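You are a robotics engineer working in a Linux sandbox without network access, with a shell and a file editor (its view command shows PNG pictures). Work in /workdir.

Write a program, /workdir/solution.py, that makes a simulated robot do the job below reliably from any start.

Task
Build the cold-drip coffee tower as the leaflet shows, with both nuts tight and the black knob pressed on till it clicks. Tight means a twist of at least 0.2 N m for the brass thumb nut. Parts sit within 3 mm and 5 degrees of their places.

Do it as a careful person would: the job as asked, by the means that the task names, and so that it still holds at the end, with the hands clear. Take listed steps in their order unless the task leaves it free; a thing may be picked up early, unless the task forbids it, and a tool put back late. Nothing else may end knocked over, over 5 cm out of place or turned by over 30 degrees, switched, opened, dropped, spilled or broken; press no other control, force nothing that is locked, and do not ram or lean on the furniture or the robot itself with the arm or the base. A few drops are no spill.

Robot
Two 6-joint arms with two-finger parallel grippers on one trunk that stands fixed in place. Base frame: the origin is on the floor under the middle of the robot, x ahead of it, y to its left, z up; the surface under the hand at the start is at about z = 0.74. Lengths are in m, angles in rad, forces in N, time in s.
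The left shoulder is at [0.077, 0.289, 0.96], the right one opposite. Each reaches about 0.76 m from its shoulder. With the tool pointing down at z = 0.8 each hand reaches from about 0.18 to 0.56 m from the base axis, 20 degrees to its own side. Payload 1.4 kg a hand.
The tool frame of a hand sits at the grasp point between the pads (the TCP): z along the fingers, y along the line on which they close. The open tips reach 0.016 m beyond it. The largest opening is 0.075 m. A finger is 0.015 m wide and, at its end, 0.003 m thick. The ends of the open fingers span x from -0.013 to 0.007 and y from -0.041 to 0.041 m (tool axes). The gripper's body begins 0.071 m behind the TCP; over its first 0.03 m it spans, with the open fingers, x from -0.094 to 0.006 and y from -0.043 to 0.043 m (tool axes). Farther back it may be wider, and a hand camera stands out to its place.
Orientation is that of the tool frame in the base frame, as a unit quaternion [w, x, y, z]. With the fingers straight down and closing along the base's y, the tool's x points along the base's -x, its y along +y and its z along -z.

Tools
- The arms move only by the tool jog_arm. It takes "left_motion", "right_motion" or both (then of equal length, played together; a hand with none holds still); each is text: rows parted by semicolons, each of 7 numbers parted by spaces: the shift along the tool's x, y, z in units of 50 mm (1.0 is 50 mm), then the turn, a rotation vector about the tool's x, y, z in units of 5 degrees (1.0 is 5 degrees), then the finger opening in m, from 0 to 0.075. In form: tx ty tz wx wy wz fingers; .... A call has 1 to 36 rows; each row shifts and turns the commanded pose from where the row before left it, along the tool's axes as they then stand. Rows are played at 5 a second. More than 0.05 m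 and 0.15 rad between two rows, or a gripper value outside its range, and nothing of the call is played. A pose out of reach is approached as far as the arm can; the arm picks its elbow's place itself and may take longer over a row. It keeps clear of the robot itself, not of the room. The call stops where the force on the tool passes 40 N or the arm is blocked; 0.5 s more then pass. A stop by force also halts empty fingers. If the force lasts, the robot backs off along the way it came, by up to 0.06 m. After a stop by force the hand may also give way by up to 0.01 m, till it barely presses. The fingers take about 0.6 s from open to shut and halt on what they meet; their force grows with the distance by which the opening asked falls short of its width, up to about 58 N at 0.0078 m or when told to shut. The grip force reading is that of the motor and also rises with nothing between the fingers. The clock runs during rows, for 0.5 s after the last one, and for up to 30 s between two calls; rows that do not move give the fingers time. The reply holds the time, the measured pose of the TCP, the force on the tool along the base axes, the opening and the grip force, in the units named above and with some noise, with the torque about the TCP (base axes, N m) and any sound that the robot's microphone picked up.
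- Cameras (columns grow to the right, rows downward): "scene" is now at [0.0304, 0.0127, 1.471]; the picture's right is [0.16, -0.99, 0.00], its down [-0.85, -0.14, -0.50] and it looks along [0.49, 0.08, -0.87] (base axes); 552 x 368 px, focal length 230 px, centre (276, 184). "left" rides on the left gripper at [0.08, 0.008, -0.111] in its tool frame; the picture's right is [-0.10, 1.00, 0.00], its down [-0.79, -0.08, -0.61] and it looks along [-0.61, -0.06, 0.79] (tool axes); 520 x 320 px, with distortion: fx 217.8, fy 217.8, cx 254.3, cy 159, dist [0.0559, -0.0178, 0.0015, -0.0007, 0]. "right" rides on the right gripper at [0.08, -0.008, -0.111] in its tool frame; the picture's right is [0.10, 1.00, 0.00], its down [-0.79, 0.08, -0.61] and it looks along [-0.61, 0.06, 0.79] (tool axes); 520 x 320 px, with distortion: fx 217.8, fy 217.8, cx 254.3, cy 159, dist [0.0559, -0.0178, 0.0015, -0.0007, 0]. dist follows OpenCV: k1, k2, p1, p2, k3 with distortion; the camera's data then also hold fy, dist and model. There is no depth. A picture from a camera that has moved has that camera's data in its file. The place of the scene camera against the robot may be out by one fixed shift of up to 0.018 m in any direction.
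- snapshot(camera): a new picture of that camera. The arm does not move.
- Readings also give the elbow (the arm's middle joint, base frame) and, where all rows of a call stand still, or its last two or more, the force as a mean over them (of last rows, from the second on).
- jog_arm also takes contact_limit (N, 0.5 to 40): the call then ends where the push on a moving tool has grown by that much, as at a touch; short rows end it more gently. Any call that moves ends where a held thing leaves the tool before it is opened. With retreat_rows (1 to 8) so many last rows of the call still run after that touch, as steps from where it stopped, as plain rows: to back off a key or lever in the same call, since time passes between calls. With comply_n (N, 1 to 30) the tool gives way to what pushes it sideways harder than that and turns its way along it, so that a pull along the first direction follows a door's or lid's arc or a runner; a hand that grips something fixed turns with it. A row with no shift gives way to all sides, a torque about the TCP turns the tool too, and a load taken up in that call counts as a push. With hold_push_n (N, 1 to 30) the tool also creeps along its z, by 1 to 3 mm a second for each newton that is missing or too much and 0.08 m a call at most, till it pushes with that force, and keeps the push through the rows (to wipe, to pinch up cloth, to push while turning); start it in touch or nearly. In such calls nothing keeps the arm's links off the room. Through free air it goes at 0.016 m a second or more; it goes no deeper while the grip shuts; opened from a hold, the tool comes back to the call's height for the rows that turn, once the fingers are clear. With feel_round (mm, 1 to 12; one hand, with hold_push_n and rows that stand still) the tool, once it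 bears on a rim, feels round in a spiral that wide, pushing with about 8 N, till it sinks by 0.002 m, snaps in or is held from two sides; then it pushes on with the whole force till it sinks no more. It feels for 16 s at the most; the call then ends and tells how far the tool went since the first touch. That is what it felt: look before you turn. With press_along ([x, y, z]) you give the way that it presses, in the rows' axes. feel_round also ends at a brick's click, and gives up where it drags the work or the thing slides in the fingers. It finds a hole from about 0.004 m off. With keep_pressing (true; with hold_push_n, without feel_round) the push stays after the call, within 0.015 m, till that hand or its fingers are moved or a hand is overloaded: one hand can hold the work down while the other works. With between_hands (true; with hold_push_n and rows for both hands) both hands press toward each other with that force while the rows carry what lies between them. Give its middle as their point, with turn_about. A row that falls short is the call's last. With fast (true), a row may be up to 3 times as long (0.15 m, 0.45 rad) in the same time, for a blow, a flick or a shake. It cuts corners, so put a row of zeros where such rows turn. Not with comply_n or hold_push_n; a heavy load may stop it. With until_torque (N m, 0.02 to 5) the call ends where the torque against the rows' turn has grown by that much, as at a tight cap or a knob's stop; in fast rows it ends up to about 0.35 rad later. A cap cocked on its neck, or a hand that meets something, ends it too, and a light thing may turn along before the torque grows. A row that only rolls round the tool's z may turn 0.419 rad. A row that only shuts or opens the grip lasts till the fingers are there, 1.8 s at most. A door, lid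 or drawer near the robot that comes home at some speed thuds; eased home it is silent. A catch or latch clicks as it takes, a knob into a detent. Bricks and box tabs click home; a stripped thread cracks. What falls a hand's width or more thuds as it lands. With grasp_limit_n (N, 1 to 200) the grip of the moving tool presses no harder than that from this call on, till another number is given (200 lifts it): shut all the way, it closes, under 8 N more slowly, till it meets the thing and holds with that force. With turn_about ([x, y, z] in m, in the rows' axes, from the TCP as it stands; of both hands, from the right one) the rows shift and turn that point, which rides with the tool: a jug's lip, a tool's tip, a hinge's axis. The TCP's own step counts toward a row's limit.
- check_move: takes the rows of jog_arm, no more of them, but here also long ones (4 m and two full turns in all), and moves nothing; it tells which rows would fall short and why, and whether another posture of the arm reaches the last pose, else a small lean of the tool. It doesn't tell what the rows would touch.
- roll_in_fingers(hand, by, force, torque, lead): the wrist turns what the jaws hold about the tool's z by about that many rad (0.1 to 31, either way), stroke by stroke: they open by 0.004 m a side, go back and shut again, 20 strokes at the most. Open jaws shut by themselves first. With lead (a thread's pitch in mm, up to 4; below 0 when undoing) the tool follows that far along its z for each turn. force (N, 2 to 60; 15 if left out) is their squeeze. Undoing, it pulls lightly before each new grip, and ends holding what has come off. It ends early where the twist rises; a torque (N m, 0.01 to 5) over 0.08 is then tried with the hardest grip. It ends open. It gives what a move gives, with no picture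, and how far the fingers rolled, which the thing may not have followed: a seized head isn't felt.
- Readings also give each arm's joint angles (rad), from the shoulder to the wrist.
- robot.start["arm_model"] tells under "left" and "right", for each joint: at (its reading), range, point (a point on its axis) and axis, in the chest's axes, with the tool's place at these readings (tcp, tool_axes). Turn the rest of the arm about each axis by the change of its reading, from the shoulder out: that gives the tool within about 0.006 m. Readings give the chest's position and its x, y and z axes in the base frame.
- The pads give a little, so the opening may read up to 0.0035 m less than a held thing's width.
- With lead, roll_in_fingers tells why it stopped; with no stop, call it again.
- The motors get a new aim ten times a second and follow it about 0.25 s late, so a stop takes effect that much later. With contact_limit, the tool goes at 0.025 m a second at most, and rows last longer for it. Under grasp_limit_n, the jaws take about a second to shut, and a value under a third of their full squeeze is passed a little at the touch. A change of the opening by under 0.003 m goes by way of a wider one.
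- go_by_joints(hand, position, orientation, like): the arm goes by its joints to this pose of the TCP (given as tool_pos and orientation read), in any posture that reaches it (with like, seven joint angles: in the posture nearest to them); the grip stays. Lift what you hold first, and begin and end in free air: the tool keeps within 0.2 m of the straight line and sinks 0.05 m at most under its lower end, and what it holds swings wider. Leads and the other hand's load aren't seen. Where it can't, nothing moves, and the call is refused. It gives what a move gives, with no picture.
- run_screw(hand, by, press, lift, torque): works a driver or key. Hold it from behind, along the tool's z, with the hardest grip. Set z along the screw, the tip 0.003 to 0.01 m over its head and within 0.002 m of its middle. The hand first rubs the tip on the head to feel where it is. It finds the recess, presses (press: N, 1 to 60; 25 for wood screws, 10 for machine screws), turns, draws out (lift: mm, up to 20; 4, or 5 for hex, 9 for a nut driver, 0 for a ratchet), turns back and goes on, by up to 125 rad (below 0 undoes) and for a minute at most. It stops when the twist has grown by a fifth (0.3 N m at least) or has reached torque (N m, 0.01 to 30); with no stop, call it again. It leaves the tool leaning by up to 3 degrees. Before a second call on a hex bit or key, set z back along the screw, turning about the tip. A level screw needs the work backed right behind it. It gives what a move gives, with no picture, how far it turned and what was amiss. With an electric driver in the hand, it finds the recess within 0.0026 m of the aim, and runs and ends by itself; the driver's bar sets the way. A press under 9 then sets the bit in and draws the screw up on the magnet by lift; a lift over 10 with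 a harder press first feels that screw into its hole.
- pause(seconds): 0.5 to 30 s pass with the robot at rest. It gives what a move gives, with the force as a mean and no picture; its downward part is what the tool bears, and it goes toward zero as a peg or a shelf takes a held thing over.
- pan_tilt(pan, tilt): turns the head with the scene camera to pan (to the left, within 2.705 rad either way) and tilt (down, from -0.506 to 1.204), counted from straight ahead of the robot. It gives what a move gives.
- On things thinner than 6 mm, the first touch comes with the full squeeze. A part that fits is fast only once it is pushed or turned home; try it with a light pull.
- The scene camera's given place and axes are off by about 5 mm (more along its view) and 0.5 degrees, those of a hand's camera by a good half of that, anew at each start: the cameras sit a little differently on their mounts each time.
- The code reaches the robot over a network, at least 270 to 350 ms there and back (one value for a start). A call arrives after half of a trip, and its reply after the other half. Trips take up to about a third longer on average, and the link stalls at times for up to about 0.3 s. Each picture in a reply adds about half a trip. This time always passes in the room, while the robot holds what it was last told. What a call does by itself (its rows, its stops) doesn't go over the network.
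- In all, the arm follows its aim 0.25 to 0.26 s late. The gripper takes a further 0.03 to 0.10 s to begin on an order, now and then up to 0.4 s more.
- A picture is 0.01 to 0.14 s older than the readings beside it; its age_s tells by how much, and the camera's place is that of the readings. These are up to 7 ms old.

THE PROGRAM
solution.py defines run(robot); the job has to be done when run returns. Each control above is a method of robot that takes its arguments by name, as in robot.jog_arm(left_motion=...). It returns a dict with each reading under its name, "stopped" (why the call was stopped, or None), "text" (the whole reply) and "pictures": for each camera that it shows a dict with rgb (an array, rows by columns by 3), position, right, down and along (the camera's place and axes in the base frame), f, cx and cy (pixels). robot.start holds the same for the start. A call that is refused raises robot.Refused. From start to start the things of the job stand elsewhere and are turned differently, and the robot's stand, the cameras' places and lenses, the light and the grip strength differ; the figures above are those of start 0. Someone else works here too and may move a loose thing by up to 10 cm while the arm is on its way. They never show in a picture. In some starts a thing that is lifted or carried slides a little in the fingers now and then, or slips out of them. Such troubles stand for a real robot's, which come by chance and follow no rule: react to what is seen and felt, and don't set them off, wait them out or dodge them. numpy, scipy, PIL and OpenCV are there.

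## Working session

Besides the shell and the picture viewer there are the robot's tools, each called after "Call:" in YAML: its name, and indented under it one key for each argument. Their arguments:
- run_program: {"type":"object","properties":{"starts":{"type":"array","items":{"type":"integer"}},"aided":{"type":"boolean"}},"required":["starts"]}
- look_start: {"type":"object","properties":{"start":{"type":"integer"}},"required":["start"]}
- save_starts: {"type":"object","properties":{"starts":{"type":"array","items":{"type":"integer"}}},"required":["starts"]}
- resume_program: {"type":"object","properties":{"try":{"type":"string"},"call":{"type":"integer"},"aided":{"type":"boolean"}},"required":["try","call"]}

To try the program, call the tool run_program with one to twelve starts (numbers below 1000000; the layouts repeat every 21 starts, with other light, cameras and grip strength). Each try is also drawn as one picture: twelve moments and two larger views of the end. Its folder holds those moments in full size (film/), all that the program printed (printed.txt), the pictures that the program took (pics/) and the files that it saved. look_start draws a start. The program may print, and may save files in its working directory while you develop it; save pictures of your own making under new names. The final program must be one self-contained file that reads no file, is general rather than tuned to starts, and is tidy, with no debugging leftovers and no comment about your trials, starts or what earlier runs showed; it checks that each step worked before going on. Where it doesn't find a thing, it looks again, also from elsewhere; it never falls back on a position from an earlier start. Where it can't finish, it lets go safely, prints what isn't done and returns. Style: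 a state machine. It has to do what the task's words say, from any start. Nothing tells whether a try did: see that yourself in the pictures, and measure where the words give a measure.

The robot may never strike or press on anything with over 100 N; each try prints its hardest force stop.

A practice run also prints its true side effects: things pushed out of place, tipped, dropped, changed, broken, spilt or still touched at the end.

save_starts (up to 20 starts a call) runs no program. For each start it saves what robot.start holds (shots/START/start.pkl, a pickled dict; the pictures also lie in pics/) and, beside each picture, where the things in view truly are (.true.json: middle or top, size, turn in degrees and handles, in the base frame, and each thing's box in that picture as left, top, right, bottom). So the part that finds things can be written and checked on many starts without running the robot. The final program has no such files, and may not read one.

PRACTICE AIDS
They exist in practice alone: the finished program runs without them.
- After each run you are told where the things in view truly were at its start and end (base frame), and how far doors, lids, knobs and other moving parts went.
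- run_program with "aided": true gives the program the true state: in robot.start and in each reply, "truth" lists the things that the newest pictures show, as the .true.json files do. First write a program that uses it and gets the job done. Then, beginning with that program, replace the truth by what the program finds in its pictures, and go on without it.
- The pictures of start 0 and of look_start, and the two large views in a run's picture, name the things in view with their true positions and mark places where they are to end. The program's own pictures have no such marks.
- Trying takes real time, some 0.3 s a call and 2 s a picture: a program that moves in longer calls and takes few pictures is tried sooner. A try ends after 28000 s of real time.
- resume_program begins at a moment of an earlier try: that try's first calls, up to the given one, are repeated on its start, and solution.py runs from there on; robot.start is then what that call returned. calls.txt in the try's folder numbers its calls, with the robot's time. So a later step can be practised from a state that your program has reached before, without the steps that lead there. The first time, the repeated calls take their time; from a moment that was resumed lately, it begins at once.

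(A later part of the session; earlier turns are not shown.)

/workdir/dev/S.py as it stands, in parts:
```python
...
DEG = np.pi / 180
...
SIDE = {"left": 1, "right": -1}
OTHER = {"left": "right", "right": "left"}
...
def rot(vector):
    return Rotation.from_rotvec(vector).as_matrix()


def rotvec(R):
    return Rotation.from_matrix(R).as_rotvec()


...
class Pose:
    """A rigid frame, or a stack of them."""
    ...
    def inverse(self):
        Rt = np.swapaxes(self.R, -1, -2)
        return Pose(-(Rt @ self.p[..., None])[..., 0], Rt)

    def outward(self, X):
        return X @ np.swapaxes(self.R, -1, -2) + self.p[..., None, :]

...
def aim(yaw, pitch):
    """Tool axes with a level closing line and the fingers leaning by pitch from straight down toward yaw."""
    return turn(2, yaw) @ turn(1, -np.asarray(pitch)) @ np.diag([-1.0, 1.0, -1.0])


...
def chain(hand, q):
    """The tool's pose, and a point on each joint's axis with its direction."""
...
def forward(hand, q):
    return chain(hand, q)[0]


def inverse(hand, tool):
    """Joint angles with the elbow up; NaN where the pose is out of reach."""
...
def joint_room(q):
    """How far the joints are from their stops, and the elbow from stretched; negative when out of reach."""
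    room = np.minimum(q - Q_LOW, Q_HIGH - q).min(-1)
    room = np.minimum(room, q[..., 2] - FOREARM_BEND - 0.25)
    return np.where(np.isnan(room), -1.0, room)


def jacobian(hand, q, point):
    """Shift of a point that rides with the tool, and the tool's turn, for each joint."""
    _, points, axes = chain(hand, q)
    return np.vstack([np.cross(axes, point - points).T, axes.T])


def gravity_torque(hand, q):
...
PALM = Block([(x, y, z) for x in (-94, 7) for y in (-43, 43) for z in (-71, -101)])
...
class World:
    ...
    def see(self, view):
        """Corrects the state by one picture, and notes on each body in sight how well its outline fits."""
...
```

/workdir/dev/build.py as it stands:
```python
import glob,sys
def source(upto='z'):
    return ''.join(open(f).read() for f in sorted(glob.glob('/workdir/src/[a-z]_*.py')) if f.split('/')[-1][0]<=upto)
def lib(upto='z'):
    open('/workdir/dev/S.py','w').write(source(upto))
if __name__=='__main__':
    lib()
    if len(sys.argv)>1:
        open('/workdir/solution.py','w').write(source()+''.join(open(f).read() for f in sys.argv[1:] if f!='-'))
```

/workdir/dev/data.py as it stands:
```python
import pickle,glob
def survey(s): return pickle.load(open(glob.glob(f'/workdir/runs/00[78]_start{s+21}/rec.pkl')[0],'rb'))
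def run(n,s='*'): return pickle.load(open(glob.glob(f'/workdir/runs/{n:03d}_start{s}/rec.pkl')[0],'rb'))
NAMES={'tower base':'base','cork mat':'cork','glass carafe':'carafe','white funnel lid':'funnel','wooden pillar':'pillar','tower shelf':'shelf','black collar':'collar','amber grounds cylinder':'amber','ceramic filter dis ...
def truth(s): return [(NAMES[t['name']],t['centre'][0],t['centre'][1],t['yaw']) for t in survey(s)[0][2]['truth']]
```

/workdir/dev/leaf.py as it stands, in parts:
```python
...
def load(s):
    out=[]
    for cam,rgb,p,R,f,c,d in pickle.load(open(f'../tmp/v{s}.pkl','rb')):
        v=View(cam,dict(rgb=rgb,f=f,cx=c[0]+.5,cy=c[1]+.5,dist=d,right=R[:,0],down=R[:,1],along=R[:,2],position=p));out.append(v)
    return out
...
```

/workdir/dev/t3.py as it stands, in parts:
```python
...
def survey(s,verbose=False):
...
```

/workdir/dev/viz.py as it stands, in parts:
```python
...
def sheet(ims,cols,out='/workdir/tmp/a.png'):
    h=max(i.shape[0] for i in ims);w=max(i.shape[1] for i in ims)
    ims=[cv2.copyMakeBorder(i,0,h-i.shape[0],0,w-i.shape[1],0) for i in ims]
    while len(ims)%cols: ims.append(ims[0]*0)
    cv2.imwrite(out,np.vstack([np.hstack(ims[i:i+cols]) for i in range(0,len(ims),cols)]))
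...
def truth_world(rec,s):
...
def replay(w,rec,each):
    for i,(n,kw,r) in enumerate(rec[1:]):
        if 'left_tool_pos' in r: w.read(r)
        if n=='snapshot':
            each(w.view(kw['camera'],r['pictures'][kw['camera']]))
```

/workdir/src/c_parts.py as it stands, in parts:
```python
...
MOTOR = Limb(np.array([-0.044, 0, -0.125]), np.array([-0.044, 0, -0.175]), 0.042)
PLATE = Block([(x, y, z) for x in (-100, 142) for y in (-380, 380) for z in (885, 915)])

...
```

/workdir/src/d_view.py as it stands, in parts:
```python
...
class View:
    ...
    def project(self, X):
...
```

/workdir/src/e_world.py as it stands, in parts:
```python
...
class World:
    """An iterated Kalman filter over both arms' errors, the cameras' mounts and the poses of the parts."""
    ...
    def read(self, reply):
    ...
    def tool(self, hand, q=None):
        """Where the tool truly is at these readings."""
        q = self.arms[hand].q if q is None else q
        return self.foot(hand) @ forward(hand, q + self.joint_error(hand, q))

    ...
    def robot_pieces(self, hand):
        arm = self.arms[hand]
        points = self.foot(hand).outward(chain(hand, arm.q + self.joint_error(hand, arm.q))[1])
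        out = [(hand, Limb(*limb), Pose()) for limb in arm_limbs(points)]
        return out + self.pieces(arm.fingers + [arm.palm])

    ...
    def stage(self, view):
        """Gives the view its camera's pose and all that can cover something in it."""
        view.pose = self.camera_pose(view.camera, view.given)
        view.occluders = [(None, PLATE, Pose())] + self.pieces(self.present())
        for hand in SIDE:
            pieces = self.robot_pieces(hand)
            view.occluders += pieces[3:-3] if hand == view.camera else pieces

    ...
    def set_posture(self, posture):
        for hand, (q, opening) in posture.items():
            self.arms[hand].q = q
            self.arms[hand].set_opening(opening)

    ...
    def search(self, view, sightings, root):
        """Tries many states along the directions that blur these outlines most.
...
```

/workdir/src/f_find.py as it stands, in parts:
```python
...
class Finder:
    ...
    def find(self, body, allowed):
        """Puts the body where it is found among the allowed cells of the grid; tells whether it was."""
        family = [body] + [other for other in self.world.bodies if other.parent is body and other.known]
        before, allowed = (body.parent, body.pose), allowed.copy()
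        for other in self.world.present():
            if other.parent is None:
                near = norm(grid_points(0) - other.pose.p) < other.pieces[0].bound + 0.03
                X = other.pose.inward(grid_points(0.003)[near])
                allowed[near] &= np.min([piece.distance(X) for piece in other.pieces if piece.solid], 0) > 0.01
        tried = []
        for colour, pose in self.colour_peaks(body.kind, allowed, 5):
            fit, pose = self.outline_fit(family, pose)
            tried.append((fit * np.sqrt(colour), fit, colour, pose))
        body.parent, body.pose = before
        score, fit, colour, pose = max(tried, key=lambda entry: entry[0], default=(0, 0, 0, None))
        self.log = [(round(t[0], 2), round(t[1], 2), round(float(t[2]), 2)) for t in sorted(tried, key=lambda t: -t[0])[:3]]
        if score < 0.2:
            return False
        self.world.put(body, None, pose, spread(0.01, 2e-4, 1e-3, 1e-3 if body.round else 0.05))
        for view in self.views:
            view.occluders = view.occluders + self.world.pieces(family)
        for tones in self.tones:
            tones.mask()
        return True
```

```bash
cd /workdir; sed -i 's/self.log = \[(round(t\[0\], 2), round(t\[1\], 2), round(float(t\[2\]), 2))/self.log = ["%.2f %.2f %.2f" % t[:3]/' src/f_find.py; cd dev; python3 build.py; (python3 t3.py 1 2 3 4 5 6 7 8 9 > ../tmp/o1.txt 2>&1 &  python3 t3.py 10 11 12 13 14 15 16 17 18 19 > ../tmp/o2.txt 2>&1; wait); cat ../tmp/o1.txt ../tmp/o2.txt
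```

```text
1 shift [3.   4.75] worst shelf 5.8 table [0.33 0.32] 0.00 low fits []
   1 nut False ['0.10 0.24 0.16', '0.08 0.18 0.20']
2 shift [  6.88 -10.72] worst filter 5.9 table [0.33 0.32] -0.01 low fits []
3 shift [ 2.68 -1.88] worst collar 2.4 table [0.31 0.32] 0.00 low fits []
4 shift [ 9.35 -0.22] worst flask 1.3 table [0.3  0.32] 0.00 low fits [('needle', 0.48)]
5 shift [-2.89 -2.57] worst dish 3.5 table [0.31 0.33] 0.00 low fits []
6 shift [ 1.11 12.78] worst cork 1.4 table [0.29 0.33] 0.00 low fits []
7 shift [4.64 0.43] worst shelf 0.9 table [0.31 0.32] 0.00 low fits []
8 shift [-2.95 11.26] worst pillar 1.0 table [0.31 0.33] 0.00 low fits [('leaflet', 0.36)]
9 shift [7.29 3.67] worst pillar 2.4 table [0.31 0.33] 0.00 low fits [('leaflet', 0.49), ('needle', 0.46)]
10 shift [ 5.59 -1.59] worst dish 1.8 table [0.31 0.32] 0.00 low fits [('needle', 0.5)]
   drop rack [0.5 0.3 0.3 0.4 0.3 0.5 0.4 0.3 0.2]
   drop knob [0.5 0.2 0.1 0.  0.  0.3 0.3 0.2]
11 shift [7.33 2.77] worst dish 2.6 table [0.33 0.32] 0.00 low fits [('rack', 0.33), ('knob', 0.23), ('needle', 0.11)]
12 shift [ 5.14 -2.9 ] worst filter 1.7 table [0.31 0.32] 0.00 low fits []
13 shift [3.55 6.63] worst flask 2.0 table [0.28 0.32] 0.00 low fits [('needle', 0.49)]
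14 shift [-0.35  4.46] worst pillar 1.1 table [0.31 0.32] 0.00 low fits [('needle', 0.49)]
15 shift [-8.76  7.03] worst collar 3.7 table [0.29 0.32] 0.00 low fits [('needle', 0.45)]
16 shift [-9.59  8.27] worst pillar 4.8 table [0.32 0.32] 0.01 low fits []
17 shift [-1.69  7.22] worst flask 0.8 table [0.31 0.32] 0.00 low fits []
18 shift [10.8 -7.7] worst collar 2.1 table [0.28 0.32] 0.00 low fits [('rack', 0.42), ('needle', 0.17)]
19 shift [1.39 7.93] worst pillar 1.2 table [0.28 0.32] -0.00 low fits []
```

```bash
cd /workdir/dev; python3 t3.py 11 2 18 8 15 16 | tail -3
```

```text
8 shift [-2.95 11.26] worst pillar 1.0 table [0.31 0.33] 0.00 low fits [('leaflet', 0.36)]
15 shift [-8.76  7.03] worst collar 3.7 table [0.29 0.32] 0.00 low fits [('needle', 0.45)]
16 shift [-9.59  8.27] worst pillar 4.8 table [0.32 0.32] 0.01 low fits []
```

View /workdir/tmp/s11.png

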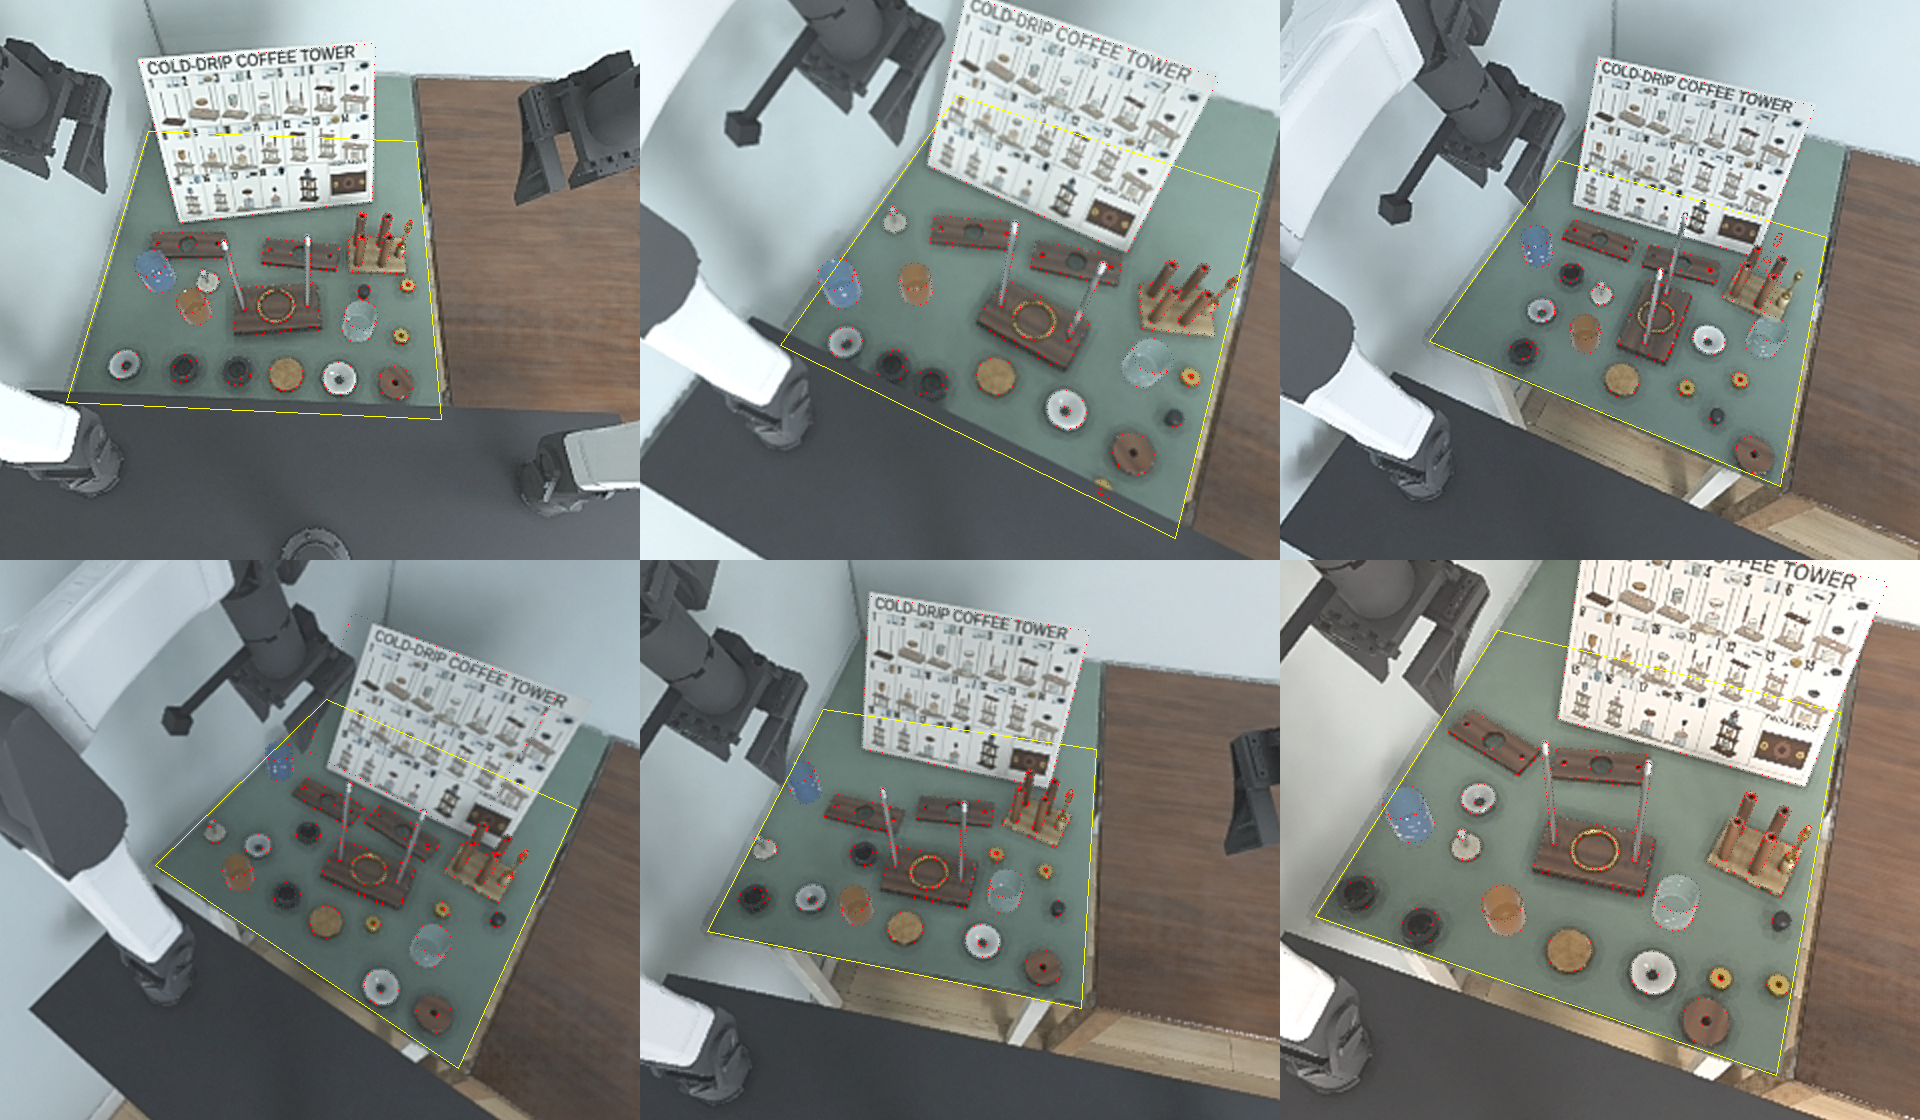

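```bash
cd /workdir/dev; cat > an5.py <<'E'
from viz import *
import glob
def commands(rec):
    """yield (hand,q_cmd,q,reply,kw)"""
    r0=rec[0][2];C={}
    for h in SIDE: C[h]=Pose(r0[h+'_tool_pos'],Rotation.from_quat(np.roll(r0[h+'_orientation'],-1)).as_matrix())
    w=World(r0)
    for n,kw,r in rec[1:]:
        if n=='go_by_joints': C[kw['hand']]=Pose(kw['position'],Rotation.from_quat(np.roll(kw['orientation'],-1)).as_matrix())
        if n=='jog_arm':
            for h in SIDE:
                for row in kw.get(h+'_motion','').split(';'):
                    if row.strip():
                        a=np.array(row.split(),float);C[h]=C[h]@Pose(a[:3]*.05,rot(a[3:6]*5*DEG))
        if 'left_tool_pos' in r:
            w.read(r)
            for h in SIDE:
                if h+'_motion' in kw or kw.get('hand')==h: yield h,inverse(h,C[h]),w.arms[h].q,r,kw
if __name__=='__main__':
  for f in sorted(glob.glob('../runs/006_start*/rec.pkl'))+sorted(glob.glob('../runs/007_start2[1-4]/rec.pkl')):
    rec=pickle.load(open(f,'rb'));D=[];T=[];G=[]
    for h,qc,q,r,kw in commands(rec):
        J=jacobian(h,q,forward(h,q).p);T.append(J.T@np.r_[r[h+'_wrist_force'],r[h+'_torque']]);D.append(qc-q);G.append(gravity_torque(h,q))
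    D,T,G=map(np.array,(D,T,G));print(f,len(D))
    out=[]
    for j in range(6):
        A=np.c_[T[:,j],np.ones(len(T))];x=np.linalg.lstsq(A,D[:,j],rcond=None)[0];out.append('k%.1f b%.1f sd%.1f/%.1f'%(1/x[0],x[1]*1e3,np.std(A@x-D[:,j])*1e3,np.std(D[:,j])*1e3))
    print('  ',' | '.join(out))
  print(rec[1][2]['text'])
E
python3 an5.py
```

```text
Traceback (most recent call last):
  File "/workdir/dev/an5.py", line 22, in <module>
    for h,qc,q,r,kw in commands(rec):
                       ~~~~~~~~^^^^^
  File "/workdir/dev/an5.py", line 7, in commands
    w=World(r0)
  File "/workdir/dev/S.py", line 677, in __init__
    arm.mount = forward(hand, arm.q).inverse() @ View(hand, start["pictures"][hand]).given
                                                            ~~~~~~~~~~~~~~~~~^^^^^^
KeyError: 'left'
```

```bash
cd /workdir/dev; sed -i "s/w=World(r0)/w=World({**r0,'pictures':data.survey(0)[0][2]['pictures']})/" an5.py; python3 an5.py; cat e3.py
```

```text
../runs/006_start0/rec.pkl 0
def R2q(R):
    q=Rot.from_matrix(R).as_quat(); return [float(q[3]),float(q[0]),float(q[1]),float(q[2])]
class JM:
    def __init__(s,robot): s.r=robot; s.c={}; s.log=[]
    def sync(s,h,q):
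        p,R=fk(h,q); r=s.r.go_by_joints(hand=h,position=[float(x) for x in p],orientation=R2q(R)); s.c[h]=np.array(q); s.log.append(('sync',{h:np.array(q)},r)); print(r['text'][-300:])
    def rows(s,h,qs,op=0.075):
        out=[];p0,R0=fk(h,s.c[h])
        for q in qs:
            p,R=fk(h,q); out.append(' '.join('%.6f'%x for x in [*(R0.T@(p-p0)/0.05),*(np.degrees(rv(R0.T@R))/5),op])); p0,R0=p,R
        s.c[h]=np.array(qs[-1]); return ';'.join(out)
    def go(s,tag,Q,n=1,hold=0):
        kw={h+'_motion':s.rows(h,[s.c[h]+(q-s.c[h])*min(1,(i+1)/n) for i in range(n+hold)]) for h,q in Q.items()}
        r=s.r.jog_arm(**kw); s.log.append((tag,{h:q.copy() for h,q in Q.items()},r))
        if r['stopped']: print(tag,r['text'])
        return r
def run(robot):
    m=JM(robot); t=time.time()
    try:
        Q={'left':ik('left',[0.40,0.22,1.06],orient(-15,40)),'right':ik('right',[0.40,-0.33,0.90],orient(0,30))}
        for h in SG: m.sync(h,Q[h])
        st=np.array([1,2,2,2,2,2])*1e-3
        for sgn,n in ((1,20),(-1,30),(1,26)):
            for i in range(n):
                Q={h:q+sgn*st for h,q in Q.items()}; m.go('step',Q)
            for i in range(2): m.go('hold',Q,1,8)
        rng=np.random.default_rng(1)
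        for k in range(40):
            while True:
                N={'left':ik('left',rng.uniform([0.33,0.12,1.05],[0.48,0.25,1.12]),orient(rng.uniform(-50,10),rng.uniform(20,50))),'right':ik('right',rng.uniform([0.3,-0.45,0.86],[0.62,-0.3,1.05]),orient(rng.uniform(-40,30),rng.uniform(0,60)))}
                if all(q is not None and (q>LO+.15).all() and (q<HI-.3).all() for q in N.values()): break
            n=int(max(np.abs(N[h]-Q[h]).sum() for h in SG)/0.13)+2
            Q=N; m.go('big',Q,n); m.go('hold',Q,1,2)
    finally:
        print('real',time.time()-t)
        pickle.dump(m.log,open('rec.pkl','wb'))Traceback (most recent call last):
  File "/workdir/dev/an5.py", line 27, in <module>
    A=np.c_[T[:,j],np.ones(len(T))];x=np.linalg.lstsq(A,D[:,j],rcond=None)[0];out.append('k%.1f b%.1f sd%.1f/%.1f'%(1/x[0],x[1]*1e3,np.std(A@x-D[:,j])*1e3,np.std(D[:,j])*1e3))
            ~^^^^^
IndexError: too many indices for array: array is 1-dimensional, but 2 were indexed
```

```bash
cd /workdir/dev; cat > an5.py <<'E'
from viz import *
import glob
for f in sorted(glob.glob('../runs/006_start*/rec.pkl')):
  rec=pickle.load(open(f,'rb'))
  for h in SIDE:
    D=[];T=[];G=[];tag=[];V=[];prev=None
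    for t,Q,r in rec:
        if h not in Q: continue
        q=np.delete(r[h+'_joint angles'],2);J=jacobian(h,q,forward(h,q).p)
        T.append(J.T@np.r_[r[h+'_wrist_force'],r[h+'_torque']]);D.append(Q[h]-q);G.append(gravity_torque(h,q));tag.append(t);V.append(Q[h]-(Q[h] if prev is None else prev));prev=Q[h]
    D,T,G,tag,V=map(np.array,(D,T,G,tag,V));out=[]
    for j in range(6):
        A=np.c_[T[:,j],np.ones(len(T))];x=np.linalg.lstsq(A,D[:,j],rcond=None)[0];out.append('k%.1f b%.1f sd%.1f/%.1f'%(1/x[0],x[1]*1e3,np.std(A@x-D[:,j])*1e3,np.std(D[:,j])*1e3))
    print(h,' | '.join(out));out=[]
    for j in range(6):
        k=(tag=='big')&(abs(V[:,j])>.05);s=np.sign(V[k,j]);A=np.c_[s*0+1,s,G[k,j],s*abs(G[k,j])];x=np.linalg.lstsq(A,D[k,j],rcond=1e-3)[0];out.append('%s %.1f'%((x*1e3).round(1),np.std(A@x-D[k,j])*1e3))
    print('    ',' | '.join(out))
print(rec[-1][2]['text'],G.mean(0))
E
python3 an5.py
```

```text
left k-125.4 b0.3 sd5.1/5.4 | k-90.7 b0.3 sd14.4/14.9 | k-42.5 b-1.8 sd8.0/14.6 | k174.9 b2.6 sd15.6/15.7 | k34.9 b0.2 sd12.2/12.5 | k-7.5 b0.5 sd11.0/12.5
     [-0.2  6.8  0.   0. ] 1.7 | [ 3.6 -0.6 -1.1  3.4] 1.5 | [-42.6  37.8   7.1  -3.4] 2.2 | [ 19.2   1.3 -21.3  22.7] 3.0 | [ -0.7  15.3 103.  176.5] 2.0 | [-0.8 17.4 -0.   0. ] 3.1
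right k-64.7 b0.4 sd5.5/6.3 | k-199.2 b0.6 sd16.9/17.0 | k-41.6 b-2.1 sd8.5/16.0 | k79.9 b-0.2 sd14.1/14.9 | k26.3 b-0.9 sd12.4/12.9 | k-6.0 b1.0 sd9.9/13.4
     [1.  7.2 0.  0. ] 2.1 | [ 1.4  4.4 -0.3  2.5] 2.9 | [-22.5  28.1   2.8  -1.1] 4.5 | [ 3.6 16.2 -4.7  9.2] 2.9 | [  1.9  15.6 -20.7  29.6] 3.6 | [ 0.4 18.7 -0.   0. ] 4.5
left k-79.0 b1.7 sd5.1/5.8 | k-91.3 b-0.7 sd14.2/14.6 | k-37.6 b0.8 sd8.6/15.9 | k121.7 b1.2 sd15.4/15.6 | k23.1 b1.8 sd10.1/11.0 | k-5.2 b0.2 sd10.0/13.5
     [0.3 7.  0.  0. ] 2.6 | [ 6.5 10.1 -1.8  1.6] 2.4 | [-50.2  55.2   9.   -6.4] 3.2 | [  8.2  11.5 -12.5  10.6] 2.5 | [  1.5  13.3 203.9 260.3] 4.0 | [ 0.  16.7  0.   0. ] 3.0
right k-92.8 b0.8 sd4.8/5.2 | k-125.0 b-0.5 sd16.4/16.6 | k-41.3 b-2.2 sd8.8/16.0 | k119.0 b-0.9 sd16.1/16.3 | k45.0 b0.3 sd10.4/10.7 | k-6.4 b1.9 sd10.6/13.3
     [0.  5.1 0.  0. ] 2.6 | [ 4.   4.2 -0.7  2.6] 2.9 | [-12.1  27.1   1.1  -0.9] 4.7 | [ 2.  17.7 -4.2 10.2] 4.9 | [  1.5  11.2 -39.9  21.1] 3.2 | [-0.4 17.7 -0.   0. ] 4.6
left k-97.6 b1.0 sd5.3/5.7 | k-68.0 b-0.8 sd14.4/15.2 | k-41.1 b-0.6 sd8.2/14.3 | k125.0 b1.4 sd16.4/16.5 | k22.9 b1.1 sd10.8/11.6 | k-5.3 b-0.3 sd10.6/13.7
     [0.2 7.2 0.  0. ] 2.6 | [ 5.2  1.  -1.5  3.2] 3.5 | [-138.9    8.4   24.4    1.2] 4.1 | [-11.8  26.4  12.8  -2.5] 2.7 | [   0.2   14.5 -193.5 -140.1] 4.0 | [-0.6 17.2 -0.   0. ] 4.0
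right k-61.7 b0.5 sd5.5/6.3 | k-75.0 b-0.3 sd16.7/17.1 | k-45.0 b-2.0 sd8.5/13.9 | k99.9 b0.8 sd14.7/15.0 | k29.1 b-0.0 sd10.3/10.7 | k-6.0 b-0.1 sd8.8/11.9
     [0.8 7.7 0.  0. ] 2.5 | [ 2.2  3.8 -0.6  2.6] 3.7 | [-15.  -13.3   1.7   5.8] 6.3 | [ 2.4 12.9 -3.8 13.7] 3.2 | [  2.5  12.5 -19.9  33. ] 2.2 | [-0.3 16.8 -0.   0. ] 4.3
time: 206.7
left_tool_pos: [0.3532, 0.2439, 1.0589]
left_orientation: [0.214, 0.16, 0.963, -0.035]
left_wrist_force: [-2.0, -0.6, -1.5]
left_mean force: [-1.39, -0.32, -1.76]
left_torque: [0.0, -0.03, 0.01]
left_opening: 0.0751
left_grasp_force: 0.0
left_joint angles: [0.175, -0.091, 0.0, 1.609, 1.192, 1.508, -0.141]
left_elbow: [0.0582, 0.3022, 1.2237]
right_tool_pos: [0.5298, -0.4103, 0.8939]
right_orientation: [0.096, 0.313, 0.945, -0.024]
right_wrist_force: [-2.1, -0.2, -0.6]
right_mean force: [-2.31, 0.24, -0.07]
right_torque: [0.01, -0.02, -0.02]
right_opening: 0.075
right_grasp_force: 0.0
right_joint angles: [-0.244, 0.892, 0.0, 0.869, 1.192, 1.632, 0.389]
right_elbow: [0.2768, -0.3535, 1.1236]
left joints allow a turn about the tool's z of: [1.92, -2.269]
right joints allow a turn about the tool's z of: [1.571, -2.443]
chest position: [-0.0, -0.0002, 0.9602]
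chest axes: [[1.0, 0.0, 0.0], [0.0, 1.0, 0.0], [0.0, 0.0, 1.0]]
head pan, tilt: [0.257, 1.089] [0.   5.95 5.36 0.63 0.02 0.  ]
```

```bash
cd /workdir/dev; cat > e5.py <<'E'

import pickle
def row(a,b,op=0.075):
    d=a.inverse()@b;return ' '.join('%.6f'%x for x in [*(d.p/0.05),*(rotvec(d.R)/DEG/5),op])
def run(robot):
    rng=np.random.default_rng(3);out=[];texts=set()
    r=robot.start
    def ok(h,T):
        here=Pose(r[h+'_tool_pos'],Rotation.from_quat(np.roll(r[h+'_orientation'],-1)).as_matrix())
        via=Pose((0.40,T.p[1],T.p[2]),T.R)
        if joint_room(inverse(h,via))<0.02: via=Pose((0.34,T.p[1],T.p[2]),T.R)
        t=robot.check_move(**{h+'_motion':row(here,via)+';'+row(via,T)})['text']
        out.append((h,T.p,T.R,t));return t
    P={'left':(0.36,0.38,1.10,10,25),'right':(0.36,-0.38,1.10,-10,25)}
    for h in ('left',):
        o=OTHER[h];T=Pose(P[o][:3],aim(P[o][3]*DEG,P[o][4]*DEG))
        r=robot.go_by_joints(hand=o,position=list(map(float,T.p)),orientation=list(map(float,np.roll(Rotation.from_matrix(T.R).as_quat(),1))))
        n=0
        while n<110:
            y,z,yaw,p=rng.uniform([-.15,.76,-110,0],[.45,.95 if n%3==0 else .80,70,45])
            R=aim(yaw*DEG,p*DEG);xs=np.arange(0.12,.36,.005)
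            good=joint_room(inverse(h,Pose(np.c_[xs,0*xs+y,0*xs+z],R+0*xs[:,None,None])))>.03
            if not good[-1] or good.sum()<20: continue
            t=ok(h,Pose((xs[good][0],y,z),R));n+=1
            if n<6: print(xs[good][0],y,z,yaw,p,t)
    pickle.dump(out,open('probe.pkl','wb'))
E
python3 build.py e5.py
```

```text
(no output)
```

Call:
run_program:
  starts: [0]
  aided: true

```text
start 0: the program ran to its end; ended at 44 s after 111 calls; force stops 0; side effects: none; picture: runs/009_start0/film.png
truly, at the start (base frame, m): tower base middle [0.447, 0.053, 0.857], turned -84.0 degrees; cork mat middle [0.326, 0.053, 0.745], turned 98.0 degrees; glass carafe middle [0.385, -0.086, 0.769], turned 160.0 degrees; white funnel lid middle [0.274, -0.028, 0.747], turned -94.0 degrees; wooden pillar middle [0.533, -0.079, 0.793], turned -89.0 degrees; wooden pillar middle [0.534, -0.127, 0.793], turned -89.0 degrees; wooden pillar middle [0.581, -0.078, 0.793], turned -89.0 degrees; wooden pillar middle [0.582, -0.126, 0.793], turned -89.0 degrees; tower shelf middle [0.558, 0.059, 0.745], turned -94.0 degrees; black collar middle [0.259, 0.155, 0.748], turned -44.0 degrees; tower shelf middle [0.553, 0.251, 0.745], turned -89.0 degrees; black collar middle [0.276, 0.255, 0.748], turned -110.0 degrees; amber grounds cylinder middle [0.366, 0.228, 0.773], turned 26.0 degrees; ceramic filter disc middle [0.292, 0.341, 0.761], turned 8.0 degrees; steel drip dish middle [0.458, 0.315, 0.747], turned 67.0 degrees; blue water flask middle [0.553, 0.391, 0.779], turned 3.0 degrees
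truly, at the end (base frame, m): tower base middle [0.447, 0.053, 0.857], turned -84.0 degrees; cork mat middle [0.326, 0.053, 0.745], turned 98.0 degrees; glass carafe middle [0.385, -0.086, 0.769], turned 160.0 degrees; white funnel lid middle [0.274, -0.028, 0.747], turned -94.0 degrees; wooden pillar middle [0.533, -0.079, 0.793], turned -89.0 degrees; wooden pillar middle [0.534, -0.127, 0.793], turned -89.0 degrees; wooden pillar middle [0.581, -0.078, 0.793], turned -89.0 degrees; wooden pillar middle [0.582, -0.126, 0.793], turned -89.0 degrees; tower shelf middle [0.558, 0.059, 0.745], turned -94.0 degrees; black collar middle [0.259, 0.155, 0.748], turned -44.0 degrees; tower shelf middle [0.553, 0.251, 0.745], turned -89.0 degrees; black collar middle [0.276, 0.255, 0.748], turned -110.0 degrees; amber grounds cylinder middle [0.366, 0.228, 0.773], turned 26.0 degrees; ceramic filter disc middle [0.292, 0.341, 0.761], turned 8.0 degrees; steel drip dish middle [0.458, 0.315, 0.747], turned 67.0 degrees; blue water flask middle [0.553, 0.391, 0.779], turned 3.0 degrees
0.16500000000000004 -0.09861049971382538 0.804993996253259 34.22940373715144 26.19729162289655 left hand would fall short: row 2 (row 2: the arm would meet the robot's body; short by 0.06 m and 0.0 rad; no clear posture reaches the last pose from here)
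0.12 -0.09352281465576048 0.777325077609459 -23.770766334649878 7.188251158668535 left hand would fall short: row 2 (row 2: the arm would meet the robot's body; short by 0.083 m and 0.0 rad; no clear posture reaches the last pose from here)
0.20500000000000007 0.2907462908455287 0.7645468807968562 -39.57892571078084 23.253308217961365 left hand would fall short: row 2 (row 2: the arm would meet the robot's body; short by 0.07 m and 0.0 rad; no clear posture reaches the last pose from here; it does with the tool turned by [-0.035, 0.506, -0.14] rad about the base axes)
0.15000000000000002 0.10837681224850668 0.8714917285732467 22.81080171258884 43.03202646762443 left hand would fall short: row 2 (row 2: the arm would meet the robot's body; short by 0.027 m and 0.0 rad; no clear posture reaches the last pose from here; it does with the tool turned by [0.052, 0.227, 0.122] rad about the base axes)
0.12 0.020520698249274882 0.785941888283193 15.318879400627978 13.17243370556192 left hand would fall short: row 2 (row 2: the arm would meet the robot's body; short by 0.082 m and 0.0 rad; no clear posture reaches the last pose from here)
```

```bash
cd /workdir/dev; cat > an6.py <<'E'
from viz import *
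import re
D=pickle.load(open('../runs/009_start0/probe.pkl','rb'));w=World(data.survey(0)[0][2]);R=[]
for h,p,Rm,t in D:
    m=re.search(r"row 2: ([^;]*); short by ([\d.]+) m",t)
    short=float(m.group(2)) if m and 'body' in m.group(1) else None
    if m is None and 'short' in t or (m and short is None) or 'row 1' in t: print('?',p,t[:140]);continue
    T=Pose(p+[short or 0,0,0],Rm);pc=w.arms[h].palm.pieces
    cam=T.outward(np.array([[.08,.008,-.111]]))[0];q=inverse(h,T);pts=chain(h,q)[1]
    R.append((short is not None,T.p,cam,T.outward(PALM.v),pts[4],pts[3],T.outward(np.array([[-.044,0,-.14]]))[0],np.degrees(np.arctan2(Rm[1,2],Rm[0,2])),np.degrees(np.arccos(-Rm[2,2]))))
for hit,p,cam,palm,w5,w4,mo,yaw,pit in sorted(R,key=lambda r:(r[0],r[2][2])):
    if hit and np.random.rand()<.6 or not hit and np.random.rand()<.5: print(int(hit),(p*1e3).round(),'cam',(cam*1e3).round(),'palm x %d'%(palm[:,0].min()*1e3),'motor',(mo*1e3).round()[::2],'j5',(w5*1e3).round()[::2],'j4',(w4*1e3).round()[::2],int(yaw),int(pit))
E
python3 an6.py
```

```text
0 [240. 429. 788.] cam [210. 544. 856.] palm x 183 motor [234. 934.] j5 [231. 958.] j4 [ 241. 1031.] -71 24
1 [237. 177. 769.] cam [213. 310. 792.] palm x 177 motor [221. 900.] j5 [217. 918.] j4 [187. 986.] -76 44
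1 [224. 450. 766.] cam [ 97. 488. 800.] palm x 146 motor [170. 902.] j5 [154. 922.] j4 [146. 994.] -13 39
1 [300. 160. 766.] cam [190. 233. 802.] palm x 218 motor [253. 903.] j5 [238. 923.] j4 [198. 980.] -30 39
1 [299. 157. 773.] cam [190. 234. 804.] palm x 214 motor [248. 907.] j5 [233. 927.] j4 [191. 983.] -31 41
1 [229.  31. 765.] cam [247. 160. 808.] palm x 183 motor [233. 904.] j5 [234. 925.] j4 [212. 991.] -94 35
1 [310. -74. 772.] cam [190. -19. 810.] palm x 231 motor [261. 909.] j5 [246. 930.] j4 [228. 993.] -21 38
1 [324. 429. 785.] cam [190. 438. 810.] palm x 248 motor [259. 917.] j5 [241. 936.] j4 [204. 994.] 0 43
1 [233. 386. 768.] cam [134. 465. 820.] palm x 159 motor [203. 910.] j5 [191. 932.] j4 [ 183. 1006.] -35 32
1 [225. -37. 788.] cam [273.  85. 826.] palm x 174 motor [241. 925.] j5 [246. 946.] j4 [ 228. 1012.] -107 38
1 [282. 334. 766.] cam [190. 415. 827.] palm x 213 motor [262. 911.] j5 [252. 934.] j4 [ 231. 1005.] -37 27
1 [ 237. -138.  781.] cam [207. -14. 830.] palm x 177 motor [225. 922.] j5 [221. 944.] j4 [ 205. 1006.] -73 33
1 [299. -19. 766.] cam [190.  33. 831.] palm x 236 motor [279. 911.] j5 [268. 935.] j4 [ 253. 1004.] -21 25
1 [319.  54. 803.] cam [191.  93. 831.] palm x 238 motor [259. 936.] j5 [242. 956.] j4 [ 215. 1016.] -13 42
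1 [306.  32. 770.] cam [190.  -5. 834.] palm x 242 motor [284. 915.] j5 [273. 939.] j4 [ 267. 1012.] 21 26
1 [275. 291. 765.] cam [190. 372. 835.] palm x 211 motor [264. 911.] j5 [256. 935.] j4 [ 233. 1005.] -39 23
1 [314. 418. 794.] cam [192. 373. 835.] palm x 236 motor [270. 932.] j5 [256. 953.] j4 [ 216. 1013.] 23 36
1 [298. -99. 763.] cam [ 191. -144.  835.] palm x 238 motor [287. 909.] j5 [278. 933.] j4 [ 278. 1007.] 26 22
1 [286. 282. 760.] cam [190. 223. 838.] palm x 228 motor [282. 907.] j5 [275. 932.] j4 [ 256. 1004.] 35 19
1 [315.  62. 786.] cam [190.  83. 839.] palm x 252 motor [280. 929.] j5 [266. 951.] j4 [ 246. 1018.] -6 31
1 [317. 245. 791.] cam [189. 242. 841.] palm x 252 motor [278. 932.] j5 [263. 955.] j4 [ 227. 1018.] 4 33
1 [285.  72. 797.] cam [189. -16. 841.] palm x 209 motor [254. 936.] j5 [243. 958.] j4 [ 249. 1031.] 46 35
1 [233. -23. 782.] cam [219.  99. 843.] palm x 181 motor [228. 926.] j5 [226. 949.] j4 [ 210. 1016.] -79 27
1 [315. 178. 797.] cam [190. 205. 845.] palm x 247 motor [275. 938.] j5 [261. 960.] j4 [ 227. 1023.] -8 33
1 [281. 199. 764.] cam [190. 262. 846.] palm x 227 motor [281. 911.] j5 [274. 936.] j4 [ 254. 1007.] -30 17
1 [310. 396. 780.] cam [190. 405. 846.] palm x 260 motor [290. 925.] j5 [279. 949.] j4 [ 252. 1017.] 0 25
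1 [ 262. -123.  798.] cam [186. -20. 848.] palm x 190 motor [237. 939.] j5 [228. 961.] j4 [ 212. 1024.] -50 32
1 [234.  13. 783.] cam [207. 129. 852.] palm x 179 motor [229. 929.] j5 [226. 953.] j4 [ 210. 1021.] -73 24
1 [317. -76. 806.] cam [190. -65. 856.] palm x 255 motor [278. 948.] j5 [264. 970.] j4 [ 253. 1040.] -1 32
1 [306. 204. 787.] cam [189. 190. 857.] palm x 252 motor [291. 933.] j5 [280. 957.] j4 [ 258. 1027.] 10 23
1 [227. 443. 769.] cam [189. 532. 867.] palm x 178 motor [237. 915.] j5 [235. 941.] j4 [ 237. 1015.] -62 8
1 [205. 183. 768.] cam [123. 223. 871.] palm x 173 motor [233. 912.] j5 [231. 938.] j4 [ 225. 1011.] -20 5
1 [223. 427. 798.] cam [134. 499. 873.] palm x 163 motor [215. 945.] j5 [208. 969.] j4 [ 203. 1043.] -35 21
1 [215. 210. 779.] cam [133. 157. 876.] palm x 170 motor [231. 925.] j5 [228. 951.] j4 [ 223. 1024.] 37 9
1 [202.  21. 786.] cam [100.   1. 876.] palm x 161 motor [213. 932.] j5 [207. 958.] j4 [ 205. 1032.] 15 13
1 [203. -94. 777.] cam [121. -49. 877.] palm x 167 motor [227. 922.] j5 [224. 948.] j4 [ 221. 1022.] -23 7
1 [228. 375. 795.] cam [128. 333. 878.] palm x 176 motor [229. 941.] j5 [222. 967.] j4 [ 203. 1037.] 27 16
1 [203. 217. 772.] cam [128. 181. 881.] palm x 172 motor [237. 913.] j5 [236. 940.] j4 [ 235. 1014.] 31 1
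1 [235. 189. 799.] cam [279. 286. 885.] palm x 170 motor [233. 945.] j5 [236. 971.] j4 [ 232. 1044.] -109 15
1 [221.  15. 788.] cam [162.  91. 886.] palm x 174 motor [236. 933.] j5 [233. 959.] j4 [ 228. 1032.] -47 8
1 [ 229. -149.  799.] cam [178. -58. 887.] palm x 175 motor [234. 945.] j5 [230. 971.] j4 [ 224. 1043.] -56 14
1 [200. 182. 796.] cam [ 99. 161. 887.] palm x 160 motor [212. 943.] j5 [206. 968.] j4 [ 199. 1042.] 16 12
1 [241. 377. 848.] cam [130. 308. 891.] palm x 162 motor [203. 987.] j5 [ 190. 1008.] j4 [ 150. 1069.] 35 36
1 [241.  -5. 786.] cam [263.  78. 893.] palm x 183 motor [235. 928.] j5 [235. 954.] j4 [ 234. 1028.] -99 2
1 [242. -37. 792.] cam [268.  50. 894.] palm x 182 motor [236. 935.] j5 [237. 962.] j4 [ 234. 1035.] -101 5
1 [208. 342. 808.] cam [113. 392. 894.] palm x 160 motor [213. 955.] j5 [206. 980.] j4 [ 192. 1053.] -23 15
1 [177. 108. 871.] cam [ 50.  64. 898.] palm x 92 motor [ 119. 1004.] j5 [ 102. 1023.] j4 [ 105. 1096.] 22 43
1 [190. 154. 835.] cam [ 70. 176. 898.] palm x 133 motor [167. 980.] j5 [ 155. 1004.] j4 [ 142. 1074.] -6 26
1 [212. 403. 799.] cam [138. 344. 899.] palm x 167 motor [230. 944.] j5 [228. 970.] j4 [ 220. 1043.] 43 7
1 [201. 111. 867.] cam [141. 230. 901.] palm x 128 motor [ 173. 1002.] j5 [ 164. 1023.] j4 [ 134. 1080.] -59 39
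1 [229. 376. 798.] cam [230. 466. 902.] palm x 184 motor [231. 942.] j5 [231. 968.] j4 [ 232. 1042.] -85 5
1 [218.  73. 810.] cam [149. 148. 902.] palm x 168 motor [228. 957.] j5 [224. 982.] j4 [ 216. 1055.] -42 11
1 [222. 196. 796.] cam [174. 126. 904.] palm x 179 motor [241. 938.] j5 [240. 964.] j4 [ 240. 1038.] 61 2
1 [ 189. -148.  845.] cam [  67. -166.  905.] palm x 127 motor [162. 989.] j5 [ 150. 1012.] j4 [ 150. 1086.] 11 28
1 [218. 269. 815.] cam [142. 200. 907.] palm x 167 motor [227. 962.] j5 [223. 987.] j4 [ 214. 1061.] 46 12
1 [205. 258. 868.] cam [223. 387. 909.] palm x 159 motor [ 209. 1006.] j5 [ 210. 1028.] j4 [ 222. 1101.] -94 36
1 [ 213. -121.  836.] cam [147. -28. 911.] palm x 152 motor [208. 982.] j5 [ 202. 1007.] j4 [ 194. 1077.] -50 20
1 [181. 385. 871.] cam [ 68. 447. 917.] palm x 105 motor [ 141. 1011.] j5 [ 128. 1033.] j4 [ 125. 1107.] -25 34
1 [ 204. -118.  872.] cam [187.  10. 918.] palm x 149 motor [ 196. 1012.] j5 [ 193. 1034.] j4 [ 178. 1095.] -78 34
1 [273. 348. 885.] cam [144. 327. 926.] palm x 198 motor [ 225. 1023.] j5 [ 210. 1044.] j4 [ 167. 1104.] 12 36
1 [194.  59. 826.] cam [117. 102. 931.] palm x 163 motor [225. 969.] j5 [223. 995.] j4 [ 221. 1069.] -23 4
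1 [190. 138. 862.] cam [ 90.  92. 943.] palm x 136 motor [ 189. 1009.] j5 [ 182. 1034.] j4 [ 181. 1108.] 29 17
1 [263. 311. 890.] cam [141. 339. 947.] palm x 200 motor [ 232. 1034.] j5 [ 219. 1056.] j4 [ 183. 1121.] -9 29
1 [211. 146. 846.] cam [194. 228. 954.] palm x 166 motor [223. 987.] j5 [ 222. 1013.] j4 [ 221. 1087.] -72 2
1 [219. 393. 856.] cam [140. 339. 955.] palm x 175 motor [ 238. 1001.] j5 [ 235. 1027.] j4 [ 226. 1100.] 38 8
1 [224. 365. 882.] cam [114. 361. 963.] palm x 182 motor [ 224. 1028.] j5 [ 216. 1053.] j4 [ 196. 1124.] 5 17
```

```bash
cd /workdir; python3 - <<'E'
s=open('src/c_parts.py').read()
s=s.replace("for x in (-100, 142) for y in (-380, 380) for z in (885, 915)])","for x in (-110, 155) for y in (-425, 425) for z in (780, 850)])")
open('src/c_parts.py','w').write(s)
E
cd dev; python3 build.py; cat > t4.py <<'E'
from viz import *
ims=[]
def wire(v,pieces,pose0,c,h,size=520):
    s=size/2/h;M=np.array([[s,0,size/2-s*c[0]],[0,s,size/2-s*c[1]]])
    im=cv2.warpAffine(v.rgb[:,:,::-1],M,(size,size),flags=cv2.INTER_CUBIC);im=(255*np.clip(im/170.,0,1)**.8).astype(np.uint8);raw=im.copy()
    for o,pc,pose in pieces:
        if isinstance(pc,Block):
            for i,j in zip(*np.nonzero(np.triu(pc.touching.astype(int)@pc.touching.T>=2,1))):
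                a,b=v.project(pose.outward(pc.v[[i,j]]))@M[:,:2].T+M[:,2];cv2.line(im,tuple(a.astype(int)),tuple(b.astype(int)),(0,0,255),1)
    return raw,im
for s,h in ((0,'right'),(9,'left'),(11,'left')):
    rec=data.survey(s);w=truth_world(rec,s);V=[];replay(w,rec,lambda v:(w.see(v),V.append(v)));v=V[2];w.set_posture(v.posture);w.stage(v)
    T=w.tool(h);c=v.project(T.outward(np.array([[-.02,0,-.06]])))[0];ims+=wire(v,w.robot_pieces(h),T,c,70)
sheet(ims[::2]+ims[1::2],3)
E
python3 t4.py
```

```text
(no output)
```

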